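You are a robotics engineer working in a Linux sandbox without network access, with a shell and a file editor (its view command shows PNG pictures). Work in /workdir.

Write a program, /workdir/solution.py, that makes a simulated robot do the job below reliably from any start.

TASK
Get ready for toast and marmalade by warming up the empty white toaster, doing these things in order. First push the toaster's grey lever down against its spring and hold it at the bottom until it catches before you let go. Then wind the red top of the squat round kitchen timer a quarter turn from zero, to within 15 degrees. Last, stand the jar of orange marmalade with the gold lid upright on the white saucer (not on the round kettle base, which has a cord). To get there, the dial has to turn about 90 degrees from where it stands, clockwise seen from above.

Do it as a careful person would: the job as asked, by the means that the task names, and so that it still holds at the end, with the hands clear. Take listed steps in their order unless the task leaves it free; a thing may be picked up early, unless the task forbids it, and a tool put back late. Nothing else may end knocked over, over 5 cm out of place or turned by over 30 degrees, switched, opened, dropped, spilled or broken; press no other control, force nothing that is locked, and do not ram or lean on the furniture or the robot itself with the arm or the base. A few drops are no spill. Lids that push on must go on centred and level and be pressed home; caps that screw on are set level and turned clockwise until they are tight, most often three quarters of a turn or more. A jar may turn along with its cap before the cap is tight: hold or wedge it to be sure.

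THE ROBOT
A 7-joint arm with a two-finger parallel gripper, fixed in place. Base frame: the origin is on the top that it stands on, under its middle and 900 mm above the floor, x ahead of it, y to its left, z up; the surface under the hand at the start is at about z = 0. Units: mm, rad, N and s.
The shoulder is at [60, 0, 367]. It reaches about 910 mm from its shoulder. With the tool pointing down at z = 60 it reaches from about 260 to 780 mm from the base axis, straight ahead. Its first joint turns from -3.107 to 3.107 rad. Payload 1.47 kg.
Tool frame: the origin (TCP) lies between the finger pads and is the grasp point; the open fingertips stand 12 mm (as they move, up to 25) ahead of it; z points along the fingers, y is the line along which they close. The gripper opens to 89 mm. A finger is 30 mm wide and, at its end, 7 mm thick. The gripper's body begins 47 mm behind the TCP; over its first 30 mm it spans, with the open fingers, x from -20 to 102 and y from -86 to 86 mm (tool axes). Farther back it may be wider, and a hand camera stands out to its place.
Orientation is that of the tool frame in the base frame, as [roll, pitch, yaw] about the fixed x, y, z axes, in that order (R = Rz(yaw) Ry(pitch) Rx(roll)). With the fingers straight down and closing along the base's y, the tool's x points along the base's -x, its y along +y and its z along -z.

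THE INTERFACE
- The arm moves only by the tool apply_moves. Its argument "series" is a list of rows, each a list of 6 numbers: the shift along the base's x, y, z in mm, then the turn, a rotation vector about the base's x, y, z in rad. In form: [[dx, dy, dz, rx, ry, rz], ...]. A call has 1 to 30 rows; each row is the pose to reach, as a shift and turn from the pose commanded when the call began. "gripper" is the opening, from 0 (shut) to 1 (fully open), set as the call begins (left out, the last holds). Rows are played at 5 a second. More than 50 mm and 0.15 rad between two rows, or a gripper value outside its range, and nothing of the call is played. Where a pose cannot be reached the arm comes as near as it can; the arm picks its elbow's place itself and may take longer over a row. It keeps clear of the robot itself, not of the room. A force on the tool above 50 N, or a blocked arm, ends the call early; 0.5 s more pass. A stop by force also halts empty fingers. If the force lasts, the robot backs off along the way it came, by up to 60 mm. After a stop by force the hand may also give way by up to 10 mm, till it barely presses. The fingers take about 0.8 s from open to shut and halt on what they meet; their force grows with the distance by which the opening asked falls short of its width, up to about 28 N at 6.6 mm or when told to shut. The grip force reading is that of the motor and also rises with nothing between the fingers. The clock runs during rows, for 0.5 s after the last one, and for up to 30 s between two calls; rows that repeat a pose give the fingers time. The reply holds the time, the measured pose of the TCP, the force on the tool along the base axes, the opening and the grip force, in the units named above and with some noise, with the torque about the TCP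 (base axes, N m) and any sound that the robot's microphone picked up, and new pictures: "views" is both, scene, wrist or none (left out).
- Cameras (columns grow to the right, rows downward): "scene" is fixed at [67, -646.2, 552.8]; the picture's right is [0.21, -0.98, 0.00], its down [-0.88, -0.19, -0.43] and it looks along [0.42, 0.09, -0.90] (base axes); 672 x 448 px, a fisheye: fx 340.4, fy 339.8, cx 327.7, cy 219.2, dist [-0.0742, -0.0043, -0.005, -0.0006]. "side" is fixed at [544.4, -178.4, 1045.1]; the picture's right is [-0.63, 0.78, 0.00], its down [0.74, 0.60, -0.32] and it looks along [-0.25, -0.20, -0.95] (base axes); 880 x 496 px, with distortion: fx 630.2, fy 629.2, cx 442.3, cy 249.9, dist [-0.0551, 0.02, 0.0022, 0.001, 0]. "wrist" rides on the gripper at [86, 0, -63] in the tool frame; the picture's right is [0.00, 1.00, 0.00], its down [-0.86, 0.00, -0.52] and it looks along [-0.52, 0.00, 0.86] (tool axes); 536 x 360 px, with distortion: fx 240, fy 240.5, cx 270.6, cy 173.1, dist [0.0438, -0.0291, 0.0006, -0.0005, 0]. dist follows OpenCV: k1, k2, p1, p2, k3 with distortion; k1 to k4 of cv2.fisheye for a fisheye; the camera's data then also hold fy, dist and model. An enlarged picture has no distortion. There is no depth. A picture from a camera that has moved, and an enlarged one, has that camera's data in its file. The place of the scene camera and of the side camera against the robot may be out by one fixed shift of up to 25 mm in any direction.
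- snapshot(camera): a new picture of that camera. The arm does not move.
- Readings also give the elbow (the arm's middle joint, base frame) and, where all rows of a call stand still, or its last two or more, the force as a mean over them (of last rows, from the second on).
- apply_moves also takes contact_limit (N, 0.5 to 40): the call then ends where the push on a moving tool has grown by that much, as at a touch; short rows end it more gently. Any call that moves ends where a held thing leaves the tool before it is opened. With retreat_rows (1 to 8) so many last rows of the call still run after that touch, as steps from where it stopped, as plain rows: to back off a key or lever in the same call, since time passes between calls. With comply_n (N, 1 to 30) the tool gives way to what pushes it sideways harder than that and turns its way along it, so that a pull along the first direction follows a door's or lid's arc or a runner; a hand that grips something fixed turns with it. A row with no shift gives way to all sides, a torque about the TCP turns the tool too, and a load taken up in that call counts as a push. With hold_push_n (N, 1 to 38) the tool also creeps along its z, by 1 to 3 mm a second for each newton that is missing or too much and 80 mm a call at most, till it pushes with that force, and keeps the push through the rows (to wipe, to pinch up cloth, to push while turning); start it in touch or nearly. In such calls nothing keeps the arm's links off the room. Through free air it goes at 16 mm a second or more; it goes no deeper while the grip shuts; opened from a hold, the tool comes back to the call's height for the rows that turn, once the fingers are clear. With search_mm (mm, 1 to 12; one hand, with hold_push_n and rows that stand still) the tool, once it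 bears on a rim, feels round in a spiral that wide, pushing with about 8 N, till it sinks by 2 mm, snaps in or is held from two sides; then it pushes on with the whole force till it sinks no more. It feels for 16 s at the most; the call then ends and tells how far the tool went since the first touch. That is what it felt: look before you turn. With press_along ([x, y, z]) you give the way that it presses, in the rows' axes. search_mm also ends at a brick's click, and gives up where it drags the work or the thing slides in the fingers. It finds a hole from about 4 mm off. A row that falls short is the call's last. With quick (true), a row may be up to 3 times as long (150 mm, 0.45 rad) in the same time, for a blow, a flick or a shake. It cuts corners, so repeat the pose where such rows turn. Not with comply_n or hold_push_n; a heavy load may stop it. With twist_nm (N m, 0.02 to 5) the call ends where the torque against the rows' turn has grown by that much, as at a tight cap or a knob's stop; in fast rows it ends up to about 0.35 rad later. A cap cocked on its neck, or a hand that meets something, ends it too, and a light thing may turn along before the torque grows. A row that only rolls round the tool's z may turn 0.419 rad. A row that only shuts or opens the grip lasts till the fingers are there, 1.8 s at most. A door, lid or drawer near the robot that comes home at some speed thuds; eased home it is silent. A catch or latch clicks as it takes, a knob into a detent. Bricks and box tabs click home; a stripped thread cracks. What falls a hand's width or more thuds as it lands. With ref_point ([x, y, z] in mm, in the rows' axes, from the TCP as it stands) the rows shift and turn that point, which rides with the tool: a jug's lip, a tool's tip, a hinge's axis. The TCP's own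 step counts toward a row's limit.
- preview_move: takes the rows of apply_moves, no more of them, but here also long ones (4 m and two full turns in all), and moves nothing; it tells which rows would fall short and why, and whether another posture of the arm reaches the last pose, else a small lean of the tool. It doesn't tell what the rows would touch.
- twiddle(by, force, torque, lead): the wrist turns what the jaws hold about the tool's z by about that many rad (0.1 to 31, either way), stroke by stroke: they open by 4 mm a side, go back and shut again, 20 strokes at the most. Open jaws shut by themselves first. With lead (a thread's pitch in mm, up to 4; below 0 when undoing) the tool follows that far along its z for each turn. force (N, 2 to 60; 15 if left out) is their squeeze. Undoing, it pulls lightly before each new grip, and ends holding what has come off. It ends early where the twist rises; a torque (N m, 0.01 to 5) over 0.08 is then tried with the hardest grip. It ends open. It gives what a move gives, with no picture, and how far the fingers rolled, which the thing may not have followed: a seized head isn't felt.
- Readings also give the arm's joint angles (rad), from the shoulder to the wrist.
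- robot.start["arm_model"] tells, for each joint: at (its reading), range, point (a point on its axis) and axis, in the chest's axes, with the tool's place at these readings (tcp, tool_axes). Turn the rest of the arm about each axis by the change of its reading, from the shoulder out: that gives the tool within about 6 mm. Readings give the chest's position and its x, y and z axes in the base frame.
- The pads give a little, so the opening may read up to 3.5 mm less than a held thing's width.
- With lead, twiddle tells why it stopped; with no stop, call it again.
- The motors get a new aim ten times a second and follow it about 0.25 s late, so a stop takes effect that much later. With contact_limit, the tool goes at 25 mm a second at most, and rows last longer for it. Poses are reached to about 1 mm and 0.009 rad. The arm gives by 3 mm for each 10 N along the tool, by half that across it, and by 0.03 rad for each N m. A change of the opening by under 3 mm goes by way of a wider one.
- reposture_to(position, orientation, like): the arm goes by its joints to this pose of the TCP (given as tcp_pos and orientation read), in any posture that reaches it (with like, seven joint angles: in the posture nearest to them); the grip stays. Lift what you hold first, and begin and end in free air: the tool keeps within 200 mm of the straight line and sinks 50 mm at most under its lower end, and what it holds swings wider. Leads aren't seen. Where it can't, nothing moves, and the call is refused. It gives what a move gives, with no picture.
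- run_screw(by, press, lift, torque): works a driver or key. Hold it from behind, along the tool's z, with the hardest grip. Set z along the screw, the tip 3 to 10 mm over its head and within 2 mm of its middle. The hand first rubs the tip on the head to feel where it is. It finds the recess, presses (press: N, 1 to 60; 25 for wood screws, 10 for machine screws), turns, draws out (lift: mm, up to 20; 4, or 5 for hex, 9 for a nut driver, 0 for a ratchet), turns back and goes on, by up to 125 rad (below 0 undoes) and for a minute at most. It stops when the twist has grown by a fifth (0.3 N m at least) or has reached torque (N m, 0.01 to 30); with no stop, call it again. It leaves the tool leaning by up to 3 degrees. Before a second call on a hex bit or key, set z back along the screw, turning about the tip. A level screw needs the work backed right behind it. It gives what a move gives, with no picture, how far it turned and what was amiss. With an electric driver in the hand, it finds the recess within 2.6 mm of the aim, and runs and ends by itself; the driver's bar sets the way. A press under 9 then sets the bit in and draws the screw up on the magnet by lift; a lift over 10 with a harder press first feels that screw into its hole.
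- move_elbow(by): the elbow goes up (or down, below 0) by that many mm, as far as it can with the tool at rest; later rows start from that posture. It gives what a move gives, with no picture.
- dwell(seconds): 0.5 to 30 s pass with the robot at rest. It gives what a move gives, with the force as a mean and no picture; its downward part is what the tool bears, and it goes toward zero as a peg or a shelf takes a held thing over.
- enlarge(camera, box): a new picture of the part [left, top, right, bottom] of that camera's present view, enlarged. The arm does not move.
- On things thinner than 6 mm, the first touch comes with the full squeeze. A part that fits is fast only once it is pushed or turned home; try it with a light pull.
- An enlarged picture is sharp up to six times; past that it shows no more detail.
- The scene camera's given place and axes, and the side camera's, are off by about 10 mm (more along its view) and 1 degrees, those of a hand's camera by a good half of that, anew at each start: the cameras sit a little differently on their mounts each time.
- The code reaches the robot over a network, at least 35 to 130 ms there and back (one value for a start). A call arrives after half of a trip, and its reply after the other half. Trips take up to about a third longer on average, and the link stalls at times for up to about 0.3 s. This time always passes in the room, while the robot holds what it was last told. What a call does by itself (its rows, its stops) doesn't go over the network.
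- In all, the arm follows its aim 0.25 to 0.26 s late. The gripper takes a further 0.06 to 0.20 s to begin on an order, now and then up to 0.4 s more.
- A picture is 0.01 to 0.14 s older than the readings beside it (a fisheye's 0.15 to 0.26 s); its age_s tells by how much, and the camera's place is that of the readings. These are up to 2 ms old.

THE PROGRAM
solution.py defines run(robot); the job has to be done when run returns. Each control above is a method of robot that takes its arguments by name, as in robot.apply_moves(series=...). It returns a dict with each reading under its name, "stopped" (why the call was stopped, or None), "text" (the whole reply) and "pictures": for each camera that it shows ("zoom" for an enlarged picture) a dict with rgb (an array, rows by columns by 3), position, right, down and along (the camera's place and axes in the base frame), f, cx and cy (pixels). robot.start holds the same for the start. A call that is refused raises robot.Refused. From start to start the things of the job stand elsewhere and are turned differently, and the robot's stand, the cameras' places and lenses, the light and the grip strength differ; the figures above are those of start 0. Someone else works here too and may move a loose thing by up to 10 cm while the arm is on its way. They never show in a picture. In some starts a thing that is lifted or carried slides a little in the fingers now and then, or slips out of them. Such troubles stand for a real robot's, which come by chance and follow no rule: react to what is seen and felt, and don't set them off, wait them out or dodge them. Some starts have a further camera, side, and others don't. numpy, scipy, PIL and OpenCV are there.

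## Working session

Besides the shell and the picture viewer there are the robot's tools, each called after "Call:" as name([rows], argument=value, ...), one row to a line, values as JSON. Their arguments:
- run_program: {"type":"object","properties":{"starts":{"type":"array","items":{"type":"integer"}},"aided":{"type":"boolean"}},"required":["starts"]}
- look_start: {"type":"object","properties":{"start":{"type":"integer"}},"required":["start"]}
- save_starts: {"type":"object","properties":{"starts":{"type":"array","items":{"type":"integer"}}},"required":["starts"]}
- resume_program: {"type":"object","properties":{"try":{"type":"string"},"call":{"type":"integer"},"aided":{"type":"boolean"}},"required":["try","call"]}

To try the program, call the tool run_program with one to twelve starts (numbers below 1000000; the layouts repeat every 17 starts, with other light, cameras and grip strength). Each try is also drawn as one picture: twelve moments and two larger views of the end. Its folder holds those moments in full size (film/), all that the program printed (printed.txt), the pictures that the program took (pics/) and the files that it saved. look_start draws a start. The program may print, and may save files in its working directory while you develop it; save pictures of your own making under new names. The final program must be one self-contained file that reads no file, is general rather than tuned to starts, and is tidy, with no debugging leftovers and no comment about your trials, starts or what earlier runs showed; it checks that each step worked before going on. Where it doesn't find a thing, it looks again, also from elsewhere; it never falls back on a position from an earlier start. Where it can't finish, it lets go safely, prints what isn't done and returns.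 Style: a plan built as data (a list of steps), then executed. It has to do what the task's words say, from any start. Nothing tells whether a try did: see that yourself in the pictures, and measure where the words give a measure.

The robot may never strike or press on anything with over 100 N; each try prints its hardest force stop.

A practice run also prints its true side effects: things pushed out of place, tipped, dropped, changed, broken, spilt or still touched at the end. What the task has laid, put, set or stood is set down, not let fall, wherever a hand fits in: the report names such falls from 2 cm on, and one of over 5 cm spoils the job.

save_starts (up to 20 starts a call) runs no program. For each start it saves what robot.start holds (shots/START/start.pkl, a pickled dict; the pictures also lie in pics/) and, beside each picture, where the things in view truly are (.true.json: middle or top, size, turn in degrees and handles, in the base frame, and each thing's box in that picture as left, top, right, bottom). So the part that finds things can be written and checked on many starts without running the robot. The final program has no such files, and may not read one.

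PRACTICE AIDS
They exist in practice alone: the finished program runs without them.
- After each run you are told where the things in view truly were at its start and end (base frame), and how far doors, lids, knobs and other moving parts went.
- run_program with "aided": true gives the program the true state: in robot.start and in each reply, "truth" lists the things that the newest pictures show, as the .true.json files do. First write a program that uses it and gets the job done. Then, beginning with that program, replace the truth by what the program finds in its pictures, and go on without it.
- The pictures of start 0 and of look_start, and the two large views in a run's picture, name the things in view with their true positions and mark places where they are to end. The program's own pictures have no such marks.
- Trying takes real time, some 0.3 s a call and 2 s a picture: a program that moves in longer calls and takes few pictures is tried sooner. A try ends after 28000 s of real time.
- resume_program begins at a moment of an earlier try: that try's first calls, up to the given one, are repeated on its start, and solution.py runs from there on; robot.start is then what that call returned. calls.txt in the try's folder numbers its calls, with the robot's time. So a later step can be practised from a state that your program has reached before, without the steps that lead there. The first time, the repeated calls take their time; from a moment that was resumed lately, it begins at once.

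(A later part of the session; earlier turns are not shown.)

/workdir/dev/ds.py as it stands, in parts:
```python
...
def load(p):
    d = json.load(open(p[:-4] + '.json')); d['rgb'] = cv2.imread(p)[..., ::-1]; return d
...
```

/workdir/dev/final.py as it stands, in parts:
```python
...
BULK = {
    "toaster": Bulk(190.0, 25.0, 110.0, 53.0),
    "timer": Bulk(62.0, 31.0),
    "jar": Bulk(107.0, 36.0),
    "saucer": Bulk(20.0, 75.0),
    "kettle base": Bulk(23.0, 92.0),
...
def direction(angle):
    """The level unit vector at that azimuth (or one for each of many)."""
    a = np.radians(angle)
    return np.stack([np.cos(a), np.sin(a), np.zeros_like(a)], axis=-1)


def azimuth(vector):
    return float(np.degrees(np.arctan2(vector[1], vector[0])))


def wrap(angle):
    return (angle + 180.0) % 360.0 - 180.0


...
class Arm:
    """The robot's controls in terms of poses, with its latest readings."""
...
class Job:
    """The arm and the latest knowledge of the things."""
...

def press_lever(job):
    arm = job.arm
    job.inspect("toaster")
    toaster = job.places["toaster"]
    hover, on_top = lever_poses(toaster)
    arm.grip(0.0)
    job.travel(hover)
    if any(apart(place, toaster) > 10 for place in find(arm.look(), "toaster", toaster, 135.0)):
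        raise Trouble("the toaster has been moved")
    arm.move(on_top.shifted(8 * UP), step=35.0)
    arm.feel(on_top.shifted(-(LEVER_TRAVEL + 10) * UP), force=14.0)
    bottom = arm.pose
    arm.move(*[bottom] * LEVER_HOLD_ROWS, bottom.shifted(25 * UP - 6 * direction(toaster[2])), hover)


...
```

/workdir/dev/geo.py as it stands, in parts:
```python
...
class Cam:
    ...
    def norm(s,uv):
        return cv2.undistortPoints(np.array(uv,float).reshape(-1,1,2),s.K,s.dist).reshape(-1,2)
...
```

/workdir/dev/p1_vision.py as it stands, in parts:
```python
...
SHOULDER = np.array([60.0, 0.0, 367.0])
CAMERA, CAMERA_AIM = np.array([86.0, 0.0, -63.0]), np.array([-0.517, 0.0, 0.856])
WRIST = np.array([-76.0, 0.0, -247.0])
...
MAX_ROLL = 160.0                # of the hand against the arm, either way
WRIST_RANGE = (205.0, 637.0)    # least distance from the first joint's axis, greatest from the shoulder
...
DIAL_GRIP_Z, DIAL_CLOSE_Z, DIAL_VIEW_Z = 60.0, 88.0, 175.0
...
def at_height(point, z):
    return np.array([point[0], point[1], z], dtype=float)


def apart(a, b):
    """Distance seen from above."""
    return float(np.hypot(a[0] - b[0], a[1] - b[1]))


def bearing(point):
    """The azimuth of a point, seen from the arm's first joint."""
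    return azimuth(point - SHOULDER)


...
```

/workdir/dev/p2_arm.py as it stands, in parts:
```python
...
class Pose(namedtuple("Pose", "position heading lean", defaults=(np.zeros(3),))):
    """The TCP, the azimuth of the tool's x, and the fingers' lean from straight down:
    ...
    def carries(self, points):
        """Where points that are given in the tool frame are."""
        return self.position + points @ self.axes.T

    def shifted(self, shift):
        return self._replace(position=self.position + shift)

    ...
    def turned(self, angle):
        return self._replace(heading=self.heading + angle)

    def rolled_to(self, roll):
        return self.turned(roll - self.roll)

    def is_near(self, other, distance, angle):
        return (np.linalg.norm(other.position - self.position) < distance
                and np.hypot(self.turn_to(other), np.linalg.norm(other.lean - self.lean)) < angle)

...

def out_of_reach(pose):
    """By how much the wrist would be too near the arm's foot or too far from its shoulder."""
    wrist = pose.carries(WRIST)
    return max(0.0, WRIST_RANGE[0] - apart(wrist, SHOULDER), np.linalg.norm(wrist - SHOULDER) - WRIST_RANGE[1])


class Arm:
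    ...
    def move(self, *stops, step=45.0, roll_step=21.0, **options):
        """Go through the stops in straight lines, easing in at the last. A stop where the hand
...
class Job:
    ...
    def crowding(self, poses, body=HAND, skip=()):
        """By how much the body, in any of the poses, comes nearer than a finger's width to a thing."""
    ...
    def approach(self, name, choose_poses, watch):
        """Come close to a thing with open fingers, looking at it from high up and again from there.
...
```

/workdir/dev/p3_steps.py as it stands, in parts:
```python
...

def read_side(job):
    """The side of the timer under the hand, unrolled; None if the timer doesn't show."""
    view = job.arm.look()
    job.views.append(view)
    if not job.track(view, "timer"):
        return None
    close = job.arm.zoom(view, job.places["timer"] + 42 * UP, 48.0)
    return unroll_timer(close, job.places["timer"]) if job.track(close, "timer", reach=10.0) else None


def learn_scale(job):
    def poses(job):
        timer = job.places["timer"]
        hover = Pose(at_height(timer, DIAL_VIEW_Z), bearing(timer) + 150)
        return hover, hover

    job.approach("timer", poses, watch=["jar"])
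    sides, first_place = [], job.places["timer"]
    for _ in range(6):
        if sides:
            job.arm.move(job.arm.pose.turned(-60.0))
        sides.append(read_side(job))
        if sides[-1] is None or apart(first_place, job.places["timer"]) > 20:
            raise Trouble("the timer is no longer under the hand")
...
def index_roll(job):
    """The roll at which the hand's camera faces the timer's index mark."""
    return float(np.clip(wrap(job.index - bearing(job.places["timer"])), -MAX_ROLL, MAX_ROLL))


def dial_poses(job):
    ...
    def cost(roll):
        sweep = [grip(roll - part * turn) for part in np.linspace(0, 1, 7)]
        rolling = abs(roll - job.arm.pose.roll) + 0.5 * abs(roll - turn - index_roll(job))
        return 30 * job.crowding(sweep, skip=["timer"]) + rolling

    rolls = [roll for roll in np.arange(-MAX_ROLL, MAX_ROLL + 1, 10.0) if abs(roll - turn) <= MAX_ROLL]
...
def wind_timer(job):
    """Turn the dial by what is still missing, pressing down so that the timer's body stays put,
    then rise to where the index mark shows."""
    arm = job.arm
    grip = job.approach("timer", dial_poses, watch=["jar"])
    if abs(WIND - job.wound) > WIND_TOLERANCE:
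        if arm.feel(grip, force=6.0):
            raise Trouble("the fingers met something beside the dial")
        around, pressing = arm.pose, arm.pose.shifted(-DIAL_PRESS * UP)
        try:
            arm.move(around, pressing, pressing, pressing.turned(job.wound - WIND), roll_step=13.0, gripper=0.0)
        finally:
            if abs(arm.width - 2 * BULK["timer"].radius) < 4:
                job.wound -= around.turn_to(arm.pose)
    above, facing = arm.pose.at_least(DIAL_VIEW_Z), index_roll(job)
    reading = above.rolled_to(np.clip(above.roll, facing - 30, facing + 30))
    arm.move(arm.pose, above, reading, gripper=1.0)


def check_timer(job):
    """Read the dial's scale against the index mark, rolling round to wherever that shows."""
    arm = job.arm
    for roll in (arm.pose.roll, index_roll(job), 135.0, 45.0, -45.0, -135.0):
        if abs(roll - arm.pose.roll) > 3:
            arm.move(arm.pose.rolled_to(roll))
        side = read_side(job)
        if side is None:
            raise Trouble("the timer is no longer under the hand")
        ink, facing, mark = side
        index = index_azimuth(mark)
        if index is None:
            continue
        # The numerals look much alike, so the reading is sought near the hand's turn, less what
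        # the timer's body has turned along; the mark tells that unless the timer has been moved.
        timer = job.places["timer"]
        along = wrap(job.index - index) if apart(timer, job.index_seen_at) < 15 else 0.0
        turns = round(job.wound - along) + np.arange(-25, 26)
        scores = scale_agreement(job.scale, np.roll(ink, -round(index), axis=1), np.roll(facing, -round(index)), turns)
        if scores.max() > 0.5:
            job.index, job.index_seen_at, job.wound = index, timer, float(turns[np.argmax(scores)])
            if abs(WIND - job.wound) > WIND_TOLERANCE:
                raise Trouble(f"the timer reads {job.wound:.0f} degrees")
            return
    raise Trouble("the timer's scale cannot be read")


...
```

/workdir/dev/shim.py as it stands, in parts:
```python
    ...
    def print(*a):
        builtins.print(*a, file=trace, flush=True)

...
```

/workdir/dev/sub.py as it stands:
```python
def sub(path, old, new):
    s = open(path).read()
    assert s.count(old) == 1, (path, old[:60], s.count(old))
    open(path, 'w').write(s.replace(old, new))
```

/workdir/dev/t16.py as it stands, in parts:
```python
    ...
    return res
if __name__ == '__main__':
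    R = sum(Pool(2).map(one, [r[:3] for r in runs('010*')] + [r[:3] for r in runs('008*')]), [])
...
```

```bash
cd /workdir/dev && cat shim.py faults.py build.sh; ls
```

```text
# ---- development shim (not in the final program)
_run = run


def run(robot):
    import time, builtins
    trace = open('trace.txt', 'w')

    def print(*a):
        builtins.print(*a, file=trace, flush=True)

    def both(*a):
        builtins.print(*a) if not str(a[0]).startswith('Done') else None
        print(*a)
    globals()['print'] = both
    T = {t['name']: t for t in robot.start.get('truth', [])}
    state = dict(job=None, t=0.0, cpu=time.process_time(), n=0)
    keys = {'timer': 'dial', 'jar': 'orange marmalade jar', 'saucer': 'saucer', 'toaster': 'toaster lever'}

    def truth(o):
        for t in o.get('truth', []):
            old = T.get(t['name'])
            if old and t['name'] in ('kitchen timer', 'saucer', 'toaster', 'drink bottle', 'orange marmalade jar', 'kettle base'):
                if np.linalg.norm(np.array(old['centre']) - t['centre']) > 4 or abs(t.get('tilt', 0) - old.get('tilt', 0)) > 3:
                    print('      true:', t['name'], old['centre'], '->', t['centre'], 'yaw', old.get('yaw'), t.get('yaw'), 'tilt', t.get('tilt'))
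            if old and t['name'] in ('dial', 'toaster lever') and abs(old['now'] - t['now']) > 5:
                print('      true:', t['name'], t['now'])
            T[t['name']] = t

    class Proxy:
        start, Refused = robot.start, robot.Refused

        def __getattr__(self, name):
            def call(**k):
                cpu = time.process_time() - state['cpu']
                o = getattr(robot, name)(**k)
                state['n'] += 1
                if 'tcp_pos' in o:
                    n = len(k.get('series', []))
                    opts = ' '.join(f'{a[:7]}={b}' for a, b in k.items() if a in ('gripper', 'contact_limit', 'seconds'))
                    err = ''
                    if name == 'apply_moves':
                        err = 'err %.1f' % np.linalg.norm(np.array(state['p']) + k['series'][-1][:3] - o['tcp_pos'])
                    print(f"{state['n']:3d} {o['time_s']:5.1f} cpu{cpu:4.1f} {name[:5]}{n or ''} {opts}", np.round(o['tcp_pos']).astype(int).tolist(), err,
                          'F', np.round(o.get('mean force', o['wrist_force']), 1).tolist(), 'w', o['width'], np.round(o['joint angles'], 1).tolist(), o['stopped'] or '', o.get('heard', ''))
                    state['p'] = o['tcp_pos']
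                truth(o)
                state['cpu'] = time.process_time() - (0 if 'tcp_pos' in o else cpu)
                return o
            return call

    state['p'] = robot.start['tcp_pos']
    import os
    print('      cwd', os.getcwd(), list(robot.start['pictures']))
    track = Job.track

    def logged(self, view, name, **k):
        ok = track(self, view, name, **k)
        p, t = self.places[name], T.get(keys[name])
        e = ''
        if ok and t:
            c = np.array(t['handles'][0]) + 147.5 * direction(14.8) if name == 'toaster' else np.array(t['centre'])
            e = np.round((p - c)[:2], 1).tolist()
        print('      see', name, np.round(p, 1).tolist() if ok else 'MISSED', e)
        return ok
    Job.track = logged
    cal = Job.calibrate

    def calibrate(self):
        cal(self)
        print('      mount', np.round(self.arm.mount[:3], 1), np.round(np.degrees(self.arm.mount[3:]), 2), {k: np.round(v).tolist() for k, v in self.places.items()})
    Job.calibrate = calibrate
    for fn, show in (('find_jar_near', lambda r, a: None if r is None else np.round(r, 1).tolist()), ('slit_showing', lambda r, a: r), ('index_azimuth', lambda r, a: (r, round(float(a[0].max()), 2))),
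                     ('scale_agreement', lambda r, a: (int(a[3][r.argmax()]), round(float(r.max()), 2), round(float(np.where(abs(a[3] - a[3][r.argmax()]) > 10, r, 0).max()), 2)))):
        def wrap_fn(f, fn=fn, show=show):
            def g(*a):
                r = f(*a)
                print('      ' + fn, show(r, a))
                return r
            return g
        globals()[fn] = wrap_fn(globals()[fn])
    _run(Proxy())


# ---- development fault injection (not in the final program)
_run2 = run
FAULTS = {}
#FAULTS#


def run(robot):
    import os
    f = FAULTS.get(int(os.getcwd().split('start')[-1]), {})
    fake, looks = {}, dict(n=0)
    init = Job.__init__

    def job_init(self, r):
        init(self, r)
        self.start_views = [View(p) for k, p in r.start['pictures'].items() if k not in f.get('drop', ())]
    Job.__init__ = job_init

    track = Job.track

    def faked(self, view, name, **k):
        return True if name in fake else track(self, view, name, **k)
    Job.track = faked

    unmoved = Job.unmoved

    def counted(self, before, name, watch):
        for n in list(fake):
            if fake[n] == looks['n']:
                del fake[n]
        looks['n'] += 1
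        return unmoved(self, before, name, watch)
    Job.unmoved = counted

    gj = grip_jar

    def gripped(job):
        fake.clear()
        gj(job)
    globals()['grip_jar'] = gripped

    for i, step in enumerate(PLAN):
        def act(job, step=step, i=i):
            for (at, name, offset, until) in list(f.get('moved', [])):
                if at == i:
                    f['moved'].remove((at, name, offset, until))
                    job.places[name] = job.places[name] + np.array([*offset, 0.0])
                    print('      FAULT belief', name, np.round(job.places[name]).tolist())
                    looks['n'] = 0
                    if until:
                        fake[name] = until
                    if name == 'timer' and job.index is not None:
                        job.index_seen_at = job.places[name]
                        job.index += f.get('index', 0)
            press = DIAL_PRESS
            if i == 3 and 'press' in f:
                globals()['DIAL_PRESS'] = f.pop('press')
            try:
                step.act(job)
            finally:
                globals()['DIAL_PRESS'] = press
        PLAN[i] = step._replace(act=act)

    play, load = Arm.play, look_at_load
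    ref = {}

    def looked(job):
        ref['job'] = job
        return load(job)
    globals()['look_at_load'] = looked

    def slipping(self, poses, **options):
        job = ref.get('job')
        if f.get('slip') and job and job.hang is not None and 'contact_limit' not in options:
            left = [apart(p.carries(job.hang), job.places['saucer']) for p in [self.pose] + poses]
            want = f['slip'][0]
            for k in range(len(poses)):
                if left[k] > want >= left[k + 1] - 3:
                    a = ([self.pose] + poses)[k]
                    at = a.line_to(poses[k], [min(1, (left[k] - want) / (left[k] - left[k + 1]))])[0]
                    f['slip'].pop(0)
                    print('      FAULT slip at', want)
                    play(self, poses[:k] + [at])
                    play(self, [at], gripper=1.0)
                    up = at.shifted(max(15, 145 - at.position[2]) * UP)
                    play(self, at.line_to(up, [0.5, 1]))
                    play(self, [up], gripper=0.0)
                    return 'the held thing left the tool'
        return play(self, poses, **options)
    Arm.play = slipping
    _run2(robot)
#!/bin/bash
# build.sh [debug|faults TABLE.py]
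cd /workdir/dev
cat p1_vision.py p2_arm.py p3_steps.py > final.py
if [ "$1" = debug ]; then cat final.py shim.py > ../solution.py
elif [ "$1" = faults ]; then cat final.py shim.py > ../solution.py; sed -e "/#FAULTS#/r $2" faults.py >> ../solution.py
else cp final.py ../solution.py; fi
python3 -m py_compile ../solution.py && wc -l ../solution.py; rm -rf ../__pycache__
build.sh
ds.py
exp_time.py
explore1.py
explore2.py
explore3.py
faults.py
final.py
geo.py
lib1.py
m.png
m1.png
m2.png
m3.png
m4.png
m5.png
mont.py
mounts.py
old_final.py
p1_v1.bak
p1_v2.bak
p1_vision.py
p2_arm.py
p2_v1.bak
p2_v2.bak
p3_steps.py
p3_v1.bak
p3_v2.bak
shim.py
sides.pkl
sub.py
summ.py
t1.py
t10.py
t11.py
t12.py
t13.py
t14.py
t15.py
t16.py
t2.py
t20.py
t21.py
t22.py
t23.py
t3.py
t4.py
t5.py
t6.py
t7.py
t8.py
t9.py
table1.py
table2.py
table3.py
tl.py
```

```bash
cd /workdir/dev && cp p1_vision.py p1_v3.bak && cp p2_arm.py p2_v3.bak && cp p3_steps.py p3_v3.bak && cat sub.py && python3 - <<'EOF'
from sub import sub
P='p3_steps.py'
sub(P, '''def read_side(job):
''', '''def side_pose(job, roll, start):
    """The pose that has the hand's camera over that side of the timer. From a start over the timer that
    takes only a roll, unless the arm needs the hand turned about the camera to reach there."""
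    over = Pose(at_height(job.places["timer"], DIAL_VIEW_Z), start.heading)
    straight = (start if start.is_near(over, 8.0, 2.0) else over).rolled_to(roll)

    def askew(angle):
        pose = straight.turned(angle)
        return pose.shifted(straight.carries(CAMERA) - pose.carries(CAMERA))

    def cost(angle):
        return abs(angle) + 3 * job.crowding([askew(angle)]) + 10 * out_of_reach(askew(angle), spare=10.0)

    return askew(min((angle for angle in range(-60, 61, 10) if abs(roll + angle) <= MAX_ROLL), key=cost))


def read_side(job):
''')
sub(P, '''    def poses(job):
        timer = job.places["timer"]
        hover = Pose(at_height(timer, DIAL_VIEW_Z), bearing(timer) + 150)
        return hover, hover

    job.approach("timer", poses, watch=["jar"])
    sides, first_place = [], job.places["timer"]
    for _ in range(6):
        if sides:
            job.arm.move(job.arm.pose.turned(-60.0))
        sides.append(read_side(job))
''', '''    arm, rolls = job.arm, range(150, -151, -60)
    job.approach("timer", lambda job: [side_pose(job, rolls[0], arm.pose)] * 2, watch=["jar"])
    sides, first_place = [], job.places["timer"]
    for roll in rolls:
        if sides:
            arm.move(side_pose(job, roll, arm.pose))
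        sides.append(read_side(job))
''')
sub(P, '''        return 30 * job.crowding(sweep, skip=["timer"]) + rolling
''', '''        return rolling + 30 * job.crowding(sweep, skip=["timer"]) + 100 * max(map(out_of_reach, sweep))
''')
sub(P, '''    reading = above.rolled_to(np.clip(above.roll, facing - 30, facing + 30))
''', '''    reading = side_pose(job, np.clip(above.roll, facing - 30, facing + 30), above)
''')
sub(P, '''    for roll in (arm.pose.roll, index_roll(job), 135.0, 45.0, -45.0, -135.0):
        if abs(roll - arm.pose.roll) > 3:
            arm.move(arm.pose.rolled_to(roll))
''', '''    for roll in (None, index_roll(job), 135.0, 45.0, -45.0, -135.0):
        if roll is not None:
            arm.move(side_pose(job, roll, arm.pose))
''')
P='p2_arm.py'
sub(P, '''def out_of_reach(pose):
    """By how much the wrist would be too near the arm's foot or too far from its shoulder."""
    wrist = pose.carries(WRIST)
    return max(0.0, WRIST_RANGE[0] - apart(wrist, SHOULDER), np.linalg.norm(wrist - SHOULDER) - WRIST_RANGE[1])
''', '''def out_of_reach(pose, spare=0.0):
    """By how much the wrist would be too near the arm's foot or too far from its shoulder."""
    wrist, (least, most) = pose.carries(WRIST), WRIST_RANGE
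    return max(0.0, least + spare - apart(wrist, SHOULDER), np.linalg.norm(wrist - SHOULDER) - most + spare)
''')
EOF
./build.sh; cat ds.py; python3 - <<'EOF'
import pickle,glob,json
s=pickle.load(open('/workdir/shots/0/start.pkl','rb'))
print(s.keys()); print(s['arm_model'])
EOF
```

```text
def sub(path, old, new):
    s = open(path).read()
    assert s.count(old) == 1, (path, old[:60], s.count(old))
    open(path, 'w').write(s.replace(old, new))
1093 ../solution.py
import sys, json, glob, re, cv2, numpy as np, importlib.util
spec = importlib.util.spec_from_file_location('f', '/workdir/dev/final.py'); f = importlib.util.module_from_spec(spec); spec.loader.exec_module(f)
def load(p):
    d = json.load(open(p[:-4] + '.json')); d['rgb'] = cv2.imread(p)[..., ::-1]; return d
def runs(pat):
    for d in sorted(glob.glob(f'/workdir/runs/{pat}')):
        try: txt = open(d + '/trace.txt').read()
        except OSError: txt = open(d + '/printed.txt').read()
        m = re.findall(r'mount \[([^\]]*)\] \[([^\]]*)\]', txt)
        if not m: continue
        m = m[-1]
        mount = np.array([*map(float, m[0].split()), *np.radians(list(map(float, m[1].split())))])
        true = {}
        for n in ('saucer', 'timer', 'jar', 'toaster'):
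            s = re.search(r'see %s (\[[^\]]*\]) (\[[^\]]*\])' % n, txt)
            if s: true[n] = np.array([*(np.array(eval(s[1]))[:2] - eval(s[2])), 0.0])
        yield d, mount, true, txt
dict_keys(['stopped', 'text', 'time_s', 'tcp_pos', 'orientation', 'wrist_force', 'moment', 'width', 'grip_force', 'joint angles', 'elbow', 'chest position', 'chest axes', 'pictures', 'arm_model'])
{'at': [-1.13499, -0.33563, 0.08814, 2.09998, 0.03176, 1.37514, 2.08288], 'range': [[-3.05433, 3.05433], [-2.02458, 2.05949], [-3.05433, 3.05433], [-0.05236, 3.15905], [-3.05433, 3.05433], [-1.65806, 3.10669], [-3.05433, 3.05433]], 'point': [[60.0, 0.0, 0.0], [60.0, 0.0, 0.0], [19.3, 87.5, 276.7], [44.3, 44.7, 293.9], [218.7, -259.9, 303.6], [218.7, -259.9, 303.6], [256.2, -326.1, 206.7]], 'axis': [[0.0, 0.0, 1.0], [0.9065, 0.4222, 0.0], [-0.1391, 0.2986, 0.9442], [0.8679, 0.496, -0.029], [0.4819, -0.8546, -0.1935], [0.8712, 0.4908, 0.0021], [0.0023, 0.0002, -1.0]], 'slides': [False, False, False, False, False, False, False], 'tcp': [256.6, -326.1, 56.9], 'tool_axes': [[-1.0, -0.001, -0.0023], [-0.001, 1.0, 0.0002], [0.0023, 0.0002, -1.0]]}
```

```bash
cd /workdir/dev && python3 - <<'EOF'
import json,glob,numpy as np
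for s in range(17):
    T={}
    for p in glob.glob(f'/workdir/shots/{s}/pics/*.true.json'):
        d=json.load(open(p))
        for t in (d if isinstance(d,list) else d.get('things',d)):
            T[t['name']]=t
    def c(n): return np.round(T[n]['centre'][:2]).astype(int).tolist() if n in T else None
    print(s, {n:c(n) for n in ('kitchen timer','orange marmalade jar','saucer','kettle base','drink bottle','toaster')}, T.get('kitchen timer',{}).get('yaw'))
EOF
ls /workdir/runs | tail -12
```

```text
0 {'kitchen timer': [279, -235], 'orange marmalade jar': [283, -456], 'saucer': [561, -588], 'kettle base': None, 'drink bottle': None, 'toaster': None} 43.0
1 {'kitchen timer': None, 'orange marmalade jar': [317, -500], 'saucer': [573, -672], 'kettle base': None, 'drink bottle': [419, -97], 'toaster': None} None
2 {'kitchen timer': [288, -287], 'orange marmalade jar': [396, -600], 'saucer': [537, -636], 'kettle base': None, 'drink bottle': [384, -62], 'toaster': None} -79.0
3 {'kitchen timer': None, 'orange marmalade jar': [376, -536], 'saucer': [538, -636], 'kettle base': None, 'drink bottle': None, 'toaster': None} None
4 {'kitchen timer': None, 'orange marmalade jar': [393, -579], 'saucer': [538, -636], 'kettle base': None, 'drink bottle': None, 'toaster': None} None
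5 {'kitchen timer': [316, -501], 'orange marmalade jar': [404, -580], 'saucer': [537, -636], 'kettle base': None, 'drink bottle': None, 'toaster': None} -126.0
6 {'kitchen timer': None, 'orange marmalade jar': [368, -523], 'saucer': [543, -616], 'kettle base': None, 'drink bottle': [349, -26], 'toaster': None} None
7 {'kitchen timer': None, 'orange marmalade jar': [316, -496], 'saucer': [538, -636], 'kettle base': None, 'drink bottle': None, 'toaster': None} None
8 {'kitchen timer': [253, -374], 'orange marmalade jar': [403, -558], 'saucer': [538, -636], 'kettle base': None, 'drink bottle': None, 'toaster': None} -59.0
9 {'kitchen timer': None, 'orange marmalade jar': [406, -574], 'saucer': [538, -636], 'kettle base': None, 'drink bottle': [384, -61], 'toaster': None} None
10 {'kitchen timer': [314, -514], 'orange marmalade jar': [229, -380], 'saucer': [538, -636], 'kettle base': [504, -394], 'drink bottle': [384, -61], 'toaster': None} -147.0
11 {'kitchen timer': None, 'orange marmalade jar': [348, -540], 'saucer': [538, -636], 'kettle base': None, 'drink bottle': [384, -61], 'toaster': None} None
12 {'kitchen timer': [275, -433], 'orange marmalade jar': [388, -581], 'saucer': [573, -672], 'kettle base': None, 'drink bottle': None, 'toaster': None} -62.0
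13 {'kitchen timer': [243, -390], 'orange marmalade jar': [331, -505], 'saucer': [537, -636], 'kettle base': None, 'drink bottle': [384, -62], 'toaster': None} -1.0
14 {'kitchen timer': [238, -378], 'orange marmalade jar': [346, -526], 'saucer': [538, -636], 'kettle base': None, 'drink bottle': None, 'toaster': None} -180.0
15 {'kitchen timer': [192, -327], 'orange marmalade jar': [383, -563], 'saucer': [537, -636], 'kettle base': None, 'drink bottle': None, 'toaster': None} -29.0
16 {'kitchen timer': [291, -361], 'orange marmalade jar': [408, -591], 'saucer': [573, -672], 'kettle base': None, 'drink bottle': [419, -97], 'toaster': None} 56.0
014_start700009
014_start700010
014_start700011
014_start700012
015_start1
015_start12
015_start14
015_start16
015_start2
015_start3
015_start700008
015_start8
```

```bash
cd /workdir/dev && cat > mock.py <<'EOF'
"""Kinematic mock: runs the planner on random layouts, no vision."""
import sys, pickle, importlib.util, numpy as np
from scipy.spatial.transform import Rotation as R
from multiprocessing import Pool
spec = importlib.util.spec_from_file_location('f', '/workdir/dev/final.py'); f = importlib.util.module_from_spec(spec); spec.loader.exec_module(f)
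S = pickle.load(open('/workdir/shots/0/start.pkl', 'rb')); M = S['arm_model']
AT, RNG, PT, AX = (np.array(M[k]) for k in ('at', 'range', 'point', 'axis')); AX /= np.linalg.norm(AX, axis=1)[:, None]
PT = PT + [0, 0, 367]; TCP = np.array(M['tcp']) + [0, 0, 367]; TA = R.from_matrix(np.array(M['tool_axes']).T).as_matrix()
def rot(a, t):
    K = np.array([[0, -a[2], a[1]], [a[2], 0, -a[0]], [-a[1], a[0], 0]]); return np.eye(3) + np.sin(t) * K + (1 - np.cos(t)) * K @ K
def fk(q):
    Rm, t, P, A = np.eye(3), np.zeros(3), [], []
    for i in range(7):
        P.append(Rm @ PT[i] + t); A.append(Rm @ AX[i]); r = rot(AX[i], q[i] - AT[i]); t = t + Rm @ (PT[i] - r @ PT[i]); Rm = Rm @ r
    p = Rm @ TCP + t; P, A = np.array(P), np.array(A)
    return p, Rm @ TA, np.vstack([np.cross(A, p - P).T, 200 * A.T])
def ik(q, p, A, like=None):
    q = q.copy()
    for it in range(80):
        p0, A0, J = fk(q); e = np.append(p - p0, 200 * R.from_matrix(A @ A0.T).as_rotvec())
        if np.linalg.norm(e) < 0.3: return q, 0.0
        dq = J.T @ np.linalg.solve(J @ J.T + 100 * np.eye(6), e); dq *= min(1, 0.3 / np.abs(dq).max())
        q = np.clip(q + dq, RNG[:, 0], RNG[:, 1])
    return q, np.linalg.norm(e)
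class Refused(Exception): pass
class Robot:
    Refused = Refused
    def __init__(s, true):
        s.q = AT.copy(); s.p, s.A, _ = fk(s.q); s.w = 88.8; s.t = 0; s.true = true; s.hit = {}; s.start = s.reply(); s.start['pictures'] = {}; s.held = None; s.phase = ''
    def reply(s, stopped=None): return dict(tcp_pos=s.p.tolist(), orientation=R.from_matrix(s.A).as_euler('xyz').tolist(), width=s.w, stopped=stopped)
    def gaps(s):
        pts = s.p + f.HAND @ s.A.T
        if s.held is not None:
            foot = s.p + s.A @ s.held; s.true['jar'] = foot
            pts = np.vstack([pts, foot + 36 * f.direction(np.arange(0., 360, 20))])
        for n, place in s.true.items():
            if n == 'jar' and s.held is not None or n == 'saucer' and s.held is not None or n == 'toaster' and s.phase == 'press_lever': continue
            b = f.BULK[n]; az = place[2] if n == 'toaster' else 0
            loc = (pts - f.at_height(place, 0)) @ f.direction(np.array([az, az + 90.])).T
            g = np.maximum(np.linalg.norm(np.maximum(abs(loc) - [b.length, b.width], 0), axis=1) - b.radius, pts[:, 2] - b.height).min()
            if g < 2: s.hit[s.phase, n] = min(round(g), s.hit.get((s.phase, n), 9))
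    def apply_moves(s, series, gripper=None, contact_limit=None):
        p0, A0, last = s.p, s.A, np.zeros(6)
        for r in map(np.array, series):
            d = (R.from_rotvec(r[3:]) * R.from_rotvec(last[3:]).inv()).as_rotvec(); way = np.linalg.norm(r[:3] - last[:3])
            roll = way < 0.01 and np.linalg.norm(np.cross(d, A0[:, 2])) < 0.02
            if way > 50 or np.linalg.norm(d) > (0.419 if roll else 0.15): raise Refused(f'row too long {way} {d}')
            last = r
        if gripper == 1.0:
            s.w = 88.8; s.held = None
        elif gripper == 0.0:
            s.w = 0.0
            if f.apart(s.p, s.true['timer']) < 10 and s.p[2] < 70: s.w = 62
            if f.apart(s.p, s.true['jar']) < 15 and s.p[2] < 90: s.w = 71; s.held = s.A.T @ (s.true['jar'] - s.p)
        s.t += 0.65
        for r in map(np.array, series):
            p, A = p0 + r[:3], R.from_rotvec(r[3:]).as_matrix() @ A0
            q, e = ik(s.q, p, A); s.t += 0.2
            if e > 2: s.hit[s.phase, 'short'] = round(e); s.p, s.A, _ = fk(q); s.q = q; return s.reply()
            if s.held is not None and contact_limit and (p + A @ s.held)[2] < 4: return s.reply('touch')
            s.q, s.p, s.A = q, p, A; s.gaps()
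        return s.reply()
    def reposture_to(s, position, orientation, like):
        A = R.from_euler('xyz', orientation).as_matrix(); q, e = ik(np.array(like), np.array(position), A)
        if e > 2: raise Refused(f'unreachable {np.round(position)}')
        s.q, s.p, s.A = q, np.array(position), A; s.t += 2.3; s.gaps(); return s.reply()
def layout(rng):
    lever = np.array([[571, -418, 0.], [606, -453, 0], [642, -489, 0]][rng.integers(3)])
    T = {'toaster': f.at_height(lever + 147.5 * f.direction(14.8), 14.8), 'saucer': lever + [-68, -183, 0] + np.append(rng.uniform(-20, 20, 2), 0)}
    if rng.random() < .5: T['bottle'] = lever + [-222, 392, 0]
    if rng.random() < .3: T['kettle base'] = lever + [-102, 59, 0]
    for n in ('jar', 'timer'):
        while True:
            p = np.array([rng.uniform(170, 470), rng.uniform(-620, -200), 0]); t = (p[0] + p[1]) / 2 ** .5 - (lever[0] + lever[1]) / 2 ** .5
            if -345 < t < -90 and 280 < f.apart(p, f.SHOULDER) < 690 and all(f.apart(p, v) > f.BULK[k].radius + f.BULK[n].radius + 30 + f.BULK[k].length for k, v in T.items()): break
        T[n] = p
    return T, rng.uniform(-180, 180)
def one(seed):
    rng = np.random.default_rng(seed); T, index = layout(rng); T0 = dict(T)
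    rb = Robot(T); job = f.Job(rb); job.places = dict(T)
    f.Job.track = lambda *a, **k: True; f.Arm.look = lambda s: None; f.find = lambda *a: []; f.Job.calibrate = lambda s: None
    f.find_jar_near = lambda v, g: T['jar']
    def read_side(job):
        cam = job.arm.pose.carries(f.CAMERA); a = np.arange(360.); facing = np.clip(1 - abs(f.wrap(a - f.azimuth(cam - T['timer']))) / 58, 0, 1)
        return np.zeros((23, 360)), facing, 1.0 * (abs(f.wrap(a - index)) < 1) * (facing > .1)
    f.read_side = read_side; f.scale_agreement = lambda r, i, fa, turns: 1 - abs(turns - turns[25]) / 50
    out = ''
    try:
        for fn in (f.check_found, f.learn_scale, f.check_scale, f.press_lever, f.wind_timer, f.check_timer, f.move_jar):
            rb.phase = fn.__name__
            if fn is f.wind_timer: rb.t = 0
            fn(job)
    except (f.Trouble, Refused) as e: out = f'{rb.phase}: {e}'
    return seed, out, rb.hit, rb.t, {k: np.round(v[:2]).astype(int).tolist() for k, v in T0.items() if k != 'toaster'}, round(f.apart(T0['timer'], f.SHOULDER)), round(index)
if __name__ == '__main__':
    res = Pool(4).map(one, range(int(sys.argv[1]), int(sys.argv[2])))
    bad = [r for r in res if r[1] or r[2]]
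    for r in bad[:25]: print(r[0], r[1], r[2], round(r[3]), *r[4:])
    print(len(bad), 'of', len(res), 'time', np.round(np.percentile([r[3] for r in res if not r[1]], [0, 50, 90, 100])))
EOF
nproc; export OMP_NUM_THREADS=1 OPENBLAS_NUM_THREADS=1; time python3 mock.py 0 120
```

```text
2
5  {('wind_timer', 'jar'): -5} 24 {'saucer': [586, -671], 'bottle': [420, -97], 'kettle base': [540, -430], 'jar': [285, -448], 'timer': [318, -336]} 423 -158
6 move_jar: the arm fell short of its aim {('move_jar', 'short'): 27} 19 {'saucer': [532, -641], 'bottle': [384, -61], 'jar': [360, -337], 'timer': [232, -263]} 314 -24
12  {('wind_timer', 'jar'): -5} 25 {'saucer': [556, -648], 'bottle': [384, -61], 'jar': [239, -338], 'timer': [205, -244]} 283 129
18 move_jar: the arm fell short of its aim {('move_jar', 'short'): 20} 21 {'saucer': [583, -681], 'bottle': [420, -97], 'jar': [339, -349], 'timer': [207, -488]} 510 85
21  {('press_lever', 'jar'): -23} 27 {'saucer': [507, -593], 'bottle': [349, -26], 'jar': [464, -442], 'timer': [373, -537]} 622 62
22 move_jar: the arm fell short of its aim {('move_jar', 'short'): 3} 18 {'saucer': [562, -688], 'jar': [337, -365], 'timer': [185, -420]} 438 -61
26 move_jar: the arm fell short of its aim {('move_jar', 'short'): 2} 18 {'saucer': [563, -689], 'jar': [335, -354], 'timer': [221, -387]} 419 -117
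28 move_jar: the arm fell short of its aim {('move_jar', 'short'): 19} 17 {'saucer': [553, -625], 'bottle': [384, -61], 'kettle base': [504, -394], 'jar': [269, -252], 'timer': [273, -545]} 586 7
30  {('press_lever', 'jar'): -3} 25 {'saucer': [500, -617], 'jar': [430, -483], 'timer': [203, -453]} 475 33
32  {('wind_timer', 'jar'): -5} 24 {'saucer': [577, -677], 'bottle': [420, -97], 'jar': [308, -487], 'timer': [333, -367]} 458 149
34 move_jar: the arm fell short of its aim {('move_jar', 'short'): 16} 15 {'saucer': [518, -611], 'jar': [224, -255], 'timer': [205, -457]} 480 153
35 move_jar: the arm fell short of its aim {('wind_timer', 'jar'): -5, ('move_jar', 'short'): 3} 17 {'saucer': [501, -584], 'kettle base': [469, -359], 'jar': [170, -430], 'timer': [201, -335]} 363 -122
37 move_jar: the arm fell short of its aim {('move_jar', 'short'): 19} 15 {'saucer': [509, -618], 'jar': [202, -264], 'timer': [380, -517]} 608 -133
38 move_jar: the arm fell short of its aim {('move_jar', 'short'): 22} 16 {'saucer': [493, -592], 'jar': [182, -269], 'timer': [319, -436]} 507 -6
41 move_jar: the arm fell short of its aim {('move_jar', 'short'): 9} 19 {'saucer': [549, -651], 'jar': [275, -405], 'timer': [351, -478]} 559 44
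42  {('wind_timer', 'jar'): -5} 24 {'saucer': [501, -587], 'kettle base': [469, -359], 'jar': [305, -464], 'timer': [238, -387]} 426 -157
48 move_jar: the arm fell short of its aim {('move_jar', 'short'): 7} 19 {'saucer': [507, -600], 'jar': [196, -420], 'timer': [283, -545]} 588 -54
51 move_jar: the arm fell short of its aim {('move_jar', 'short'): 25} 16 {'saucer': [530, -646], 'bottle': [384, -61], 'jar': [235, -282], 'timer': [390, -443]} 552 -3
56  {('wind_timer', 'jar'): -5} 24 {'saucer': [519, -617], 'jar': [241, -365], 'timer': [189, -263]} 293 174
60  {('press_lever', 'jar'): -23} 23 {'saucer': [484, -619], 'jar': [467, -455], 'timer': [266, -335]} 393 -173
62 move_jar: the arm fell short of its aim {('move_jar', 'short'): 24} 16 {'saucer': [548, -625], 'bottle': [384, -61], 'jar': [241, -273], 'timer': [262, -570]} 605 -22
71  {('wind_timer', 'jar'): -5} 26 {'saucer': [575, -662], 'kettle base': [540, -430], 'jar': [184, -400], 'timer': [182, -281]} 306 -44
73 move_jar: the arm fell short of its aim {('move_jar', 'short'): 23} 15 {'saucer': [566, -681], 'kettle base': [540, -430], 'jar': [180, -261], 'timer': [387, -587]} 672 -143
75 move_jar: the arm fell short of its aim {('move_jar', 'short'): 3} 16 {'saucer': [524, -629], 'jar': [174, -446], 'timer': [423, -451]} 579 60
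78  {('wind_timer', 'jar'): -5} 25 {'saucer': [591, -671], 'jar': [341, -461], 'timer': [267, -376]} 429 62
38 of 120 time [23. 25. 27. 31.]
real	0m15.835s
user	0m30.057s
sys	0m0.454s
```

```bash
cd /workdir/dev && sed -i "s/s.hit\[s.phase, 'short'\] = round(e);/s.hit[s.phase, 'short'] = (round(e), np.round(p).astype(int).tolist(), np.round(q, 1).tolist(), round(f.apart(p + A @ f.WRIST, f.SHOULDER)), round(np.linalg.norm(p + A @ f.WRIST - f.SHOULDER)));/" mock.py && export OMP_NUM_THREADS=1 OPENBLAS_NUM_THREADS=1; python3 mock.py 0 80 | grep short | sed 's/move_jar: the arm fell short of its aim//; s/.move_jar., .short.//' | cut -c1-260
```

```text
6  {(): (27, [451, -498, 87], [-3.1, -1.7, 1.7, 1.9, -0.6, -1.0, 2.0], 399, 438)} 19 {'saucer': [532, -641], 'bottle': [384, -61], 'jar': [360, -337], 'timer': [232, -263]} 314 -24
18  {(): (20, [448, -496, 87], [-3.1, -1.7, 1.8, 2.0, -0.6, -0.9, 2.0], 399, 437)} 21 {'saucer': [583, -681], 'bottle': [420, -97], 'jar': [339, -349], 'timer': [207, -488]} 510 85
22  {(): (3, [411, -469, 87], [-3.1, -1.5, 1.9, 2.2, -0.5, -0.9, 1.7], 354, 397)} 18 {'saucer': [562, -688], 'jar': [337, -365], 'timer': [185, -420]} 438 -61
26  {(): (2, [419, -475, 87], [-3.1, -1.5, 1.9, 2.1, -0.5, -0.9, 1.7], 367, 408)} 18 {'saucer': [563, -689], 'jar': [335, -354], 'timer': [221, -387]} 419 -117
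28  {(): (19, [269, -242, 81], [-3.1, -0.3, 2.6, 2.8, -2.0, 0.7, 3.1], 210, 281)} 17 {'saucer': [553, -625], 'bottle': [384, -61], 'kettle base': [504, -394], 'jar': [269, -252], 'timer': [273, -545]} 586 7
34  {(): (16, [226, -246, 81], [-3.1, -0.3, 2.6, 2.8, -1.8, 0.7, 3.1], 217, 286)} 15 {'saucer': [518, -611], 'jar': [224, -255], 'timer': [205, -457]} 480 153
35  {('wind_timer', 'jar'): -5, (): (3, [294, -481, 87], [-3.1, -1.6, 1.9, 2.4, -0.5, -1.0, 1.9], 309, 357)} 17 {'saucer': [501, -584], 'kettle base': [469, -359], 'jar': [170, -430], 'timer': [201, -335]} 363 -122
37  {(): (19, [205, -254, 81], [-3.1, -0.3, 2.5, 2.8, -1.8, 0.7, 3.1], 215, 284)} 15 {'saucer': [509, -618], 'jar': [202, -264], 'timer': [380, -517]} 608 -133
38  {(): (22, [185, -260, 81], [-3.1, -0.3, 2.5, 2.8, -1.8, 0.7, 3.1], 213, 282)} 16 {'saucer': [493, -592], 'jar': [182, -269], 'timer': [319, -436]} 507 -6
41  {(): (9, [481, -470, 87], [-3.1, -1.6, 1.8, 2.0, -0.6, -0.9, 1.8], 396, 435)} 19 {'saucer': [549, -651], 'jar': [275, -405], 'timer': [351, -478]} 559 44
48  {(): (7, [392, -482, 87], [-3.1, -1.6, 1.8, 2.2, -0.5, -1.0, 1.8], 352, 395)} 19 {'saucer': [507, -600], 'jar': [196, -420], 'timer': [283, -545]} 588 -54
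51  {(): (25, [236, -272, 81], [-3.1, -0.4, 2.5, 2.8, -2.0, 0.7, 3.1], 213, 283)} 16 {'saucer': [530, -646], 'bottle': [384, -61], 'jar': [235, -282], 'timer': [390, -443]} 552 -3
62  {(): (24, [242, -263, 81], [-3.1, -0.3, 2.5, 2.8, -2.0, 0.7, 3.1], 210, 280)} 16 {'saucer': [548, -625], 'bottle': [384, -61], 'jar': [241, -273], 'timer': [262, -570]} 605 -22
73  {(): (23, [183, -252, 81], [-3.1, -0.3, 2.5, 2.9, -1.8, 0.7, 3.1], 208, 279)} 15 {'saucer': [566, -681], 'kettle base': [540, -430], 'jar': [180, -261], 'timer': [387, -587]} 672 -143
75  {(): (3, [174, -414, 161], [-3.1, -1.0, 1.9, 2.9, -0.3, -0.9, 1.2], 212, 237)} 16 {'saucer': [524, -629], 'jar': [174, -446], 'timer': [423, -451]} 579 60
```

```bash
cd /workdir/dev && python3 - <<'EOF'
from sub import sub
sub('mock.py', "        if np.linalg.norm(e) < 0.3: return q, 0.0\n", "        if np.linalg.norm(e) < 0.3 and it > 6: return q, 0.0\n        if it < 5: n = np.linalg.svd(J)[2][-1]; q = q + n * np.clip(-n[2] * q[2], -.05, .05); continue\n")
EOF
export OMP_NUM_THREADS=1 OPENBLAS_NUM_THREADS=1; python3 mock.py 0 200 | grep -v "^[0-9]*  {('wind_timer', 'jar'): -5}" | sed 's/move_jar: the arm fell short of its aim//; s/.move_jar., .short.//' | cut -c1-260
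```

```text
1  {(): (5, [547, -635, 106], [-0.8, 1.5, -1.0, 0.6, -1.6, -0.5, 2.4], 563, 585)} 21 {'saucer': [556, -650], 'jar': [297, -272], 'timer': [293, -389]} 453 -170
4  {(): (14, [564, -639, 106], [-0.8, 1.5, -0.8, 0.6, -1.7, -0.4, 2.4], 576, 598)} 24 {'saucer': [574, -653], 'bottle': [420, -97], 'jar': [283, -283], 'timer': [313, -439]} 507 104
6  {(): (22, [451, -498, 87], [-3.1, -2.0, 1.5, 1.9, -0.6, -1.1, 2.3], 399, 438)} 19 {'saucer': [532, -641], 'bottle': [384, -61], 'jar': [360, -337], 'timer': [232, -263]} 314 -24
10  {(): (12, [550, -647, 106], [-0.8, 1.5, -0.9, 0.6, -1.6, -0.5, 2.4], 573, 595)} 21 {'saucer': [562, -659], 'bottle': [420, -97], 'jar': [211, -331], 'timer': [423, -441]} 571 164
12  {('wind_timer', 'jar'): -5, (): (4, [544, -636, 106], [-0.8, 1.5, -1.0, 0.6, -1.6, -0.5, 2.5], 561, 584)} 21 {'saucer': [556, -648], 'bottle': [384, -61], 'jar': [239, -338], 'timer': [205, -244]} 283 129
18  {(): (12, [448, -496, 87], [-3.1, -2.0, 1.5, 1.9, -0.6, -1.1, 2.3], 399, 437)} 21 {'saucer': [583, -681], 'bottle': [420, -97], 'jar': [339, -349], 'timer': [207, -488]} 510 85
20  {(): (4, [536, -641, 106], [-0.8, 1.5, -1.0, 0.6, -1.6, -0.5, 2.5], 561, 583)} 20 {'saucer': [572, -687], 'jar': [305, -351], 'timer': [251, -493]} 529 -154
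21  {('press_lever', 'jar'): -23} 27 {'saucer': [507, -593], 'bottle': [349, -26], 'jar': [464, -442], 'timer': [373, -537]} 622 62
22  {(): (19, [430, -497, 87], [-3.1, -2.0, 1.5, 2.0, -0.6, -1.1, 2.3], 386, 426)} 18 {'saucer': [562, -688], 'jar': [337, -365], 'timer': [185, -420]} 438 -61
24  {(): (2, [198, -301, 72], [-0.9, 0.3, 0.1, 2.8, -2.0, 0.9, 3.1], 217, 291)} 25 {'saucer': [534, -633], 'jar': [196, -308], 'timer': [351, -603]} 669 -60
26  {(): (18, [436, -501, 87], [-3.1, -2.0, 1.5, 1.9, -0.6, -1.1, 2.3], 396, 434)} 18 {'saucer': [563, -689], 'jar': [335, -354], 'timer': [221, -387]} 419 -117
28  {(): (2, [269, -245, 72], [-0.6, 0.3, 0.1, 2.8, -2.0, 0.9, 3.1], 209, 286)} 27 {'saucer': [553, -625], 'bottle': [384, -61], 'kettle base': [504, -394], 'jar': [269, -252], 'timer': [273, -545]} 586 7
30  {('press_lever', 'jar'): -3} 25 {'saucer': [500, -617], 'jar': [430, -483], 'timer': [203, -453]} 475 33
34  {(): (4, [226, -246, 81], [-0.7, 0.3, 0.2, 2.8, -1.8, 0.9, 3.1], 217, 286)} 25 {'saucer': [518, -611], 'jar': [224, -255], 'timer': [205, -457]} 480 153
35  {('wind_timer', 'jar'): -5, (): (37, [356, -510, 87], [-3.1, -2.0, 1.6, 2.1, -0.5, -1.2, 2.2], 356, 399)} 18 {'saucer': [501, -584], 'kettle base': [469, -359], 'jar': [170, -430], 'timer': [201, -335]} 363 -122
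37  {(): (5, [205, -254, 81], [-0.8, 0.3, 0.2, 2.8, -1.8, 0.9, 3.1], 215, 284)} 25 {'saucer': [509, -618], 'jar': [202, -264], 'timer': [380, -517]} 608 -133
38  {(): (6, [185, -260, 81], [-0.9, 0.3, 0.2, 2.9, -1.8, 0.9, 3.1], 213, 282)} 26 {'saucer': [493, -592], 'jar': [182, -269], 'timer': [319, -436]} 507 -6
41  {(): (46, [491, -497, 87], [-3.1, -1.9, 1.6, 1.8, -0.6, -1.1, 2.2], 422, 458)} 19 {'saucer': [549, -651], 'jar': [275, -405], 'timer': [351, -478]} 559 44
48  {(): (22, [407, -497, 101], [-3.1, -2.0, 1.5, 2.0, -0.6, -1.2, 2.2], 372, 407)} 19 {'saucer': [507, -600], 'jar': [196, -420], 'timer': [283, -545]} 588 -54
49  {(): (6, [177, -288, 72], [-0.9, 0.3, 0.1, 2.8, -1.9, 0.9, 3.1], 224, 297)} 28 {'saucer': [507, -605], 'jar': [174, -294], 'timer': [358, -464]} 551 79
51  {(): (3, [236, -275, 72], [-0.8, 0.3, 0.2, 2.8, -2.0, 0.9, 3.1], 213, 289), ('move_jar', 'bottle'): -9, ('move_jar', 'timer'): -7} 26 {'saucer': [530, -646], 'bottle': [384, -61], 'jar': [235, -282], 'timer': [390, -443]} 552 -3
53  {(): (4, [548, -632, 106], [-0.8, 1.5, -1.0, 0.6, -1.6, -0.5, 2.5], 560, 583)} 26 {'saucer': [583, -679], 'kettle base': [540, -430], 'jar': [260, -368], 'timer': [359, -544]} 620 101
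79 of 200 time [23. 25. 27. 31.]
```

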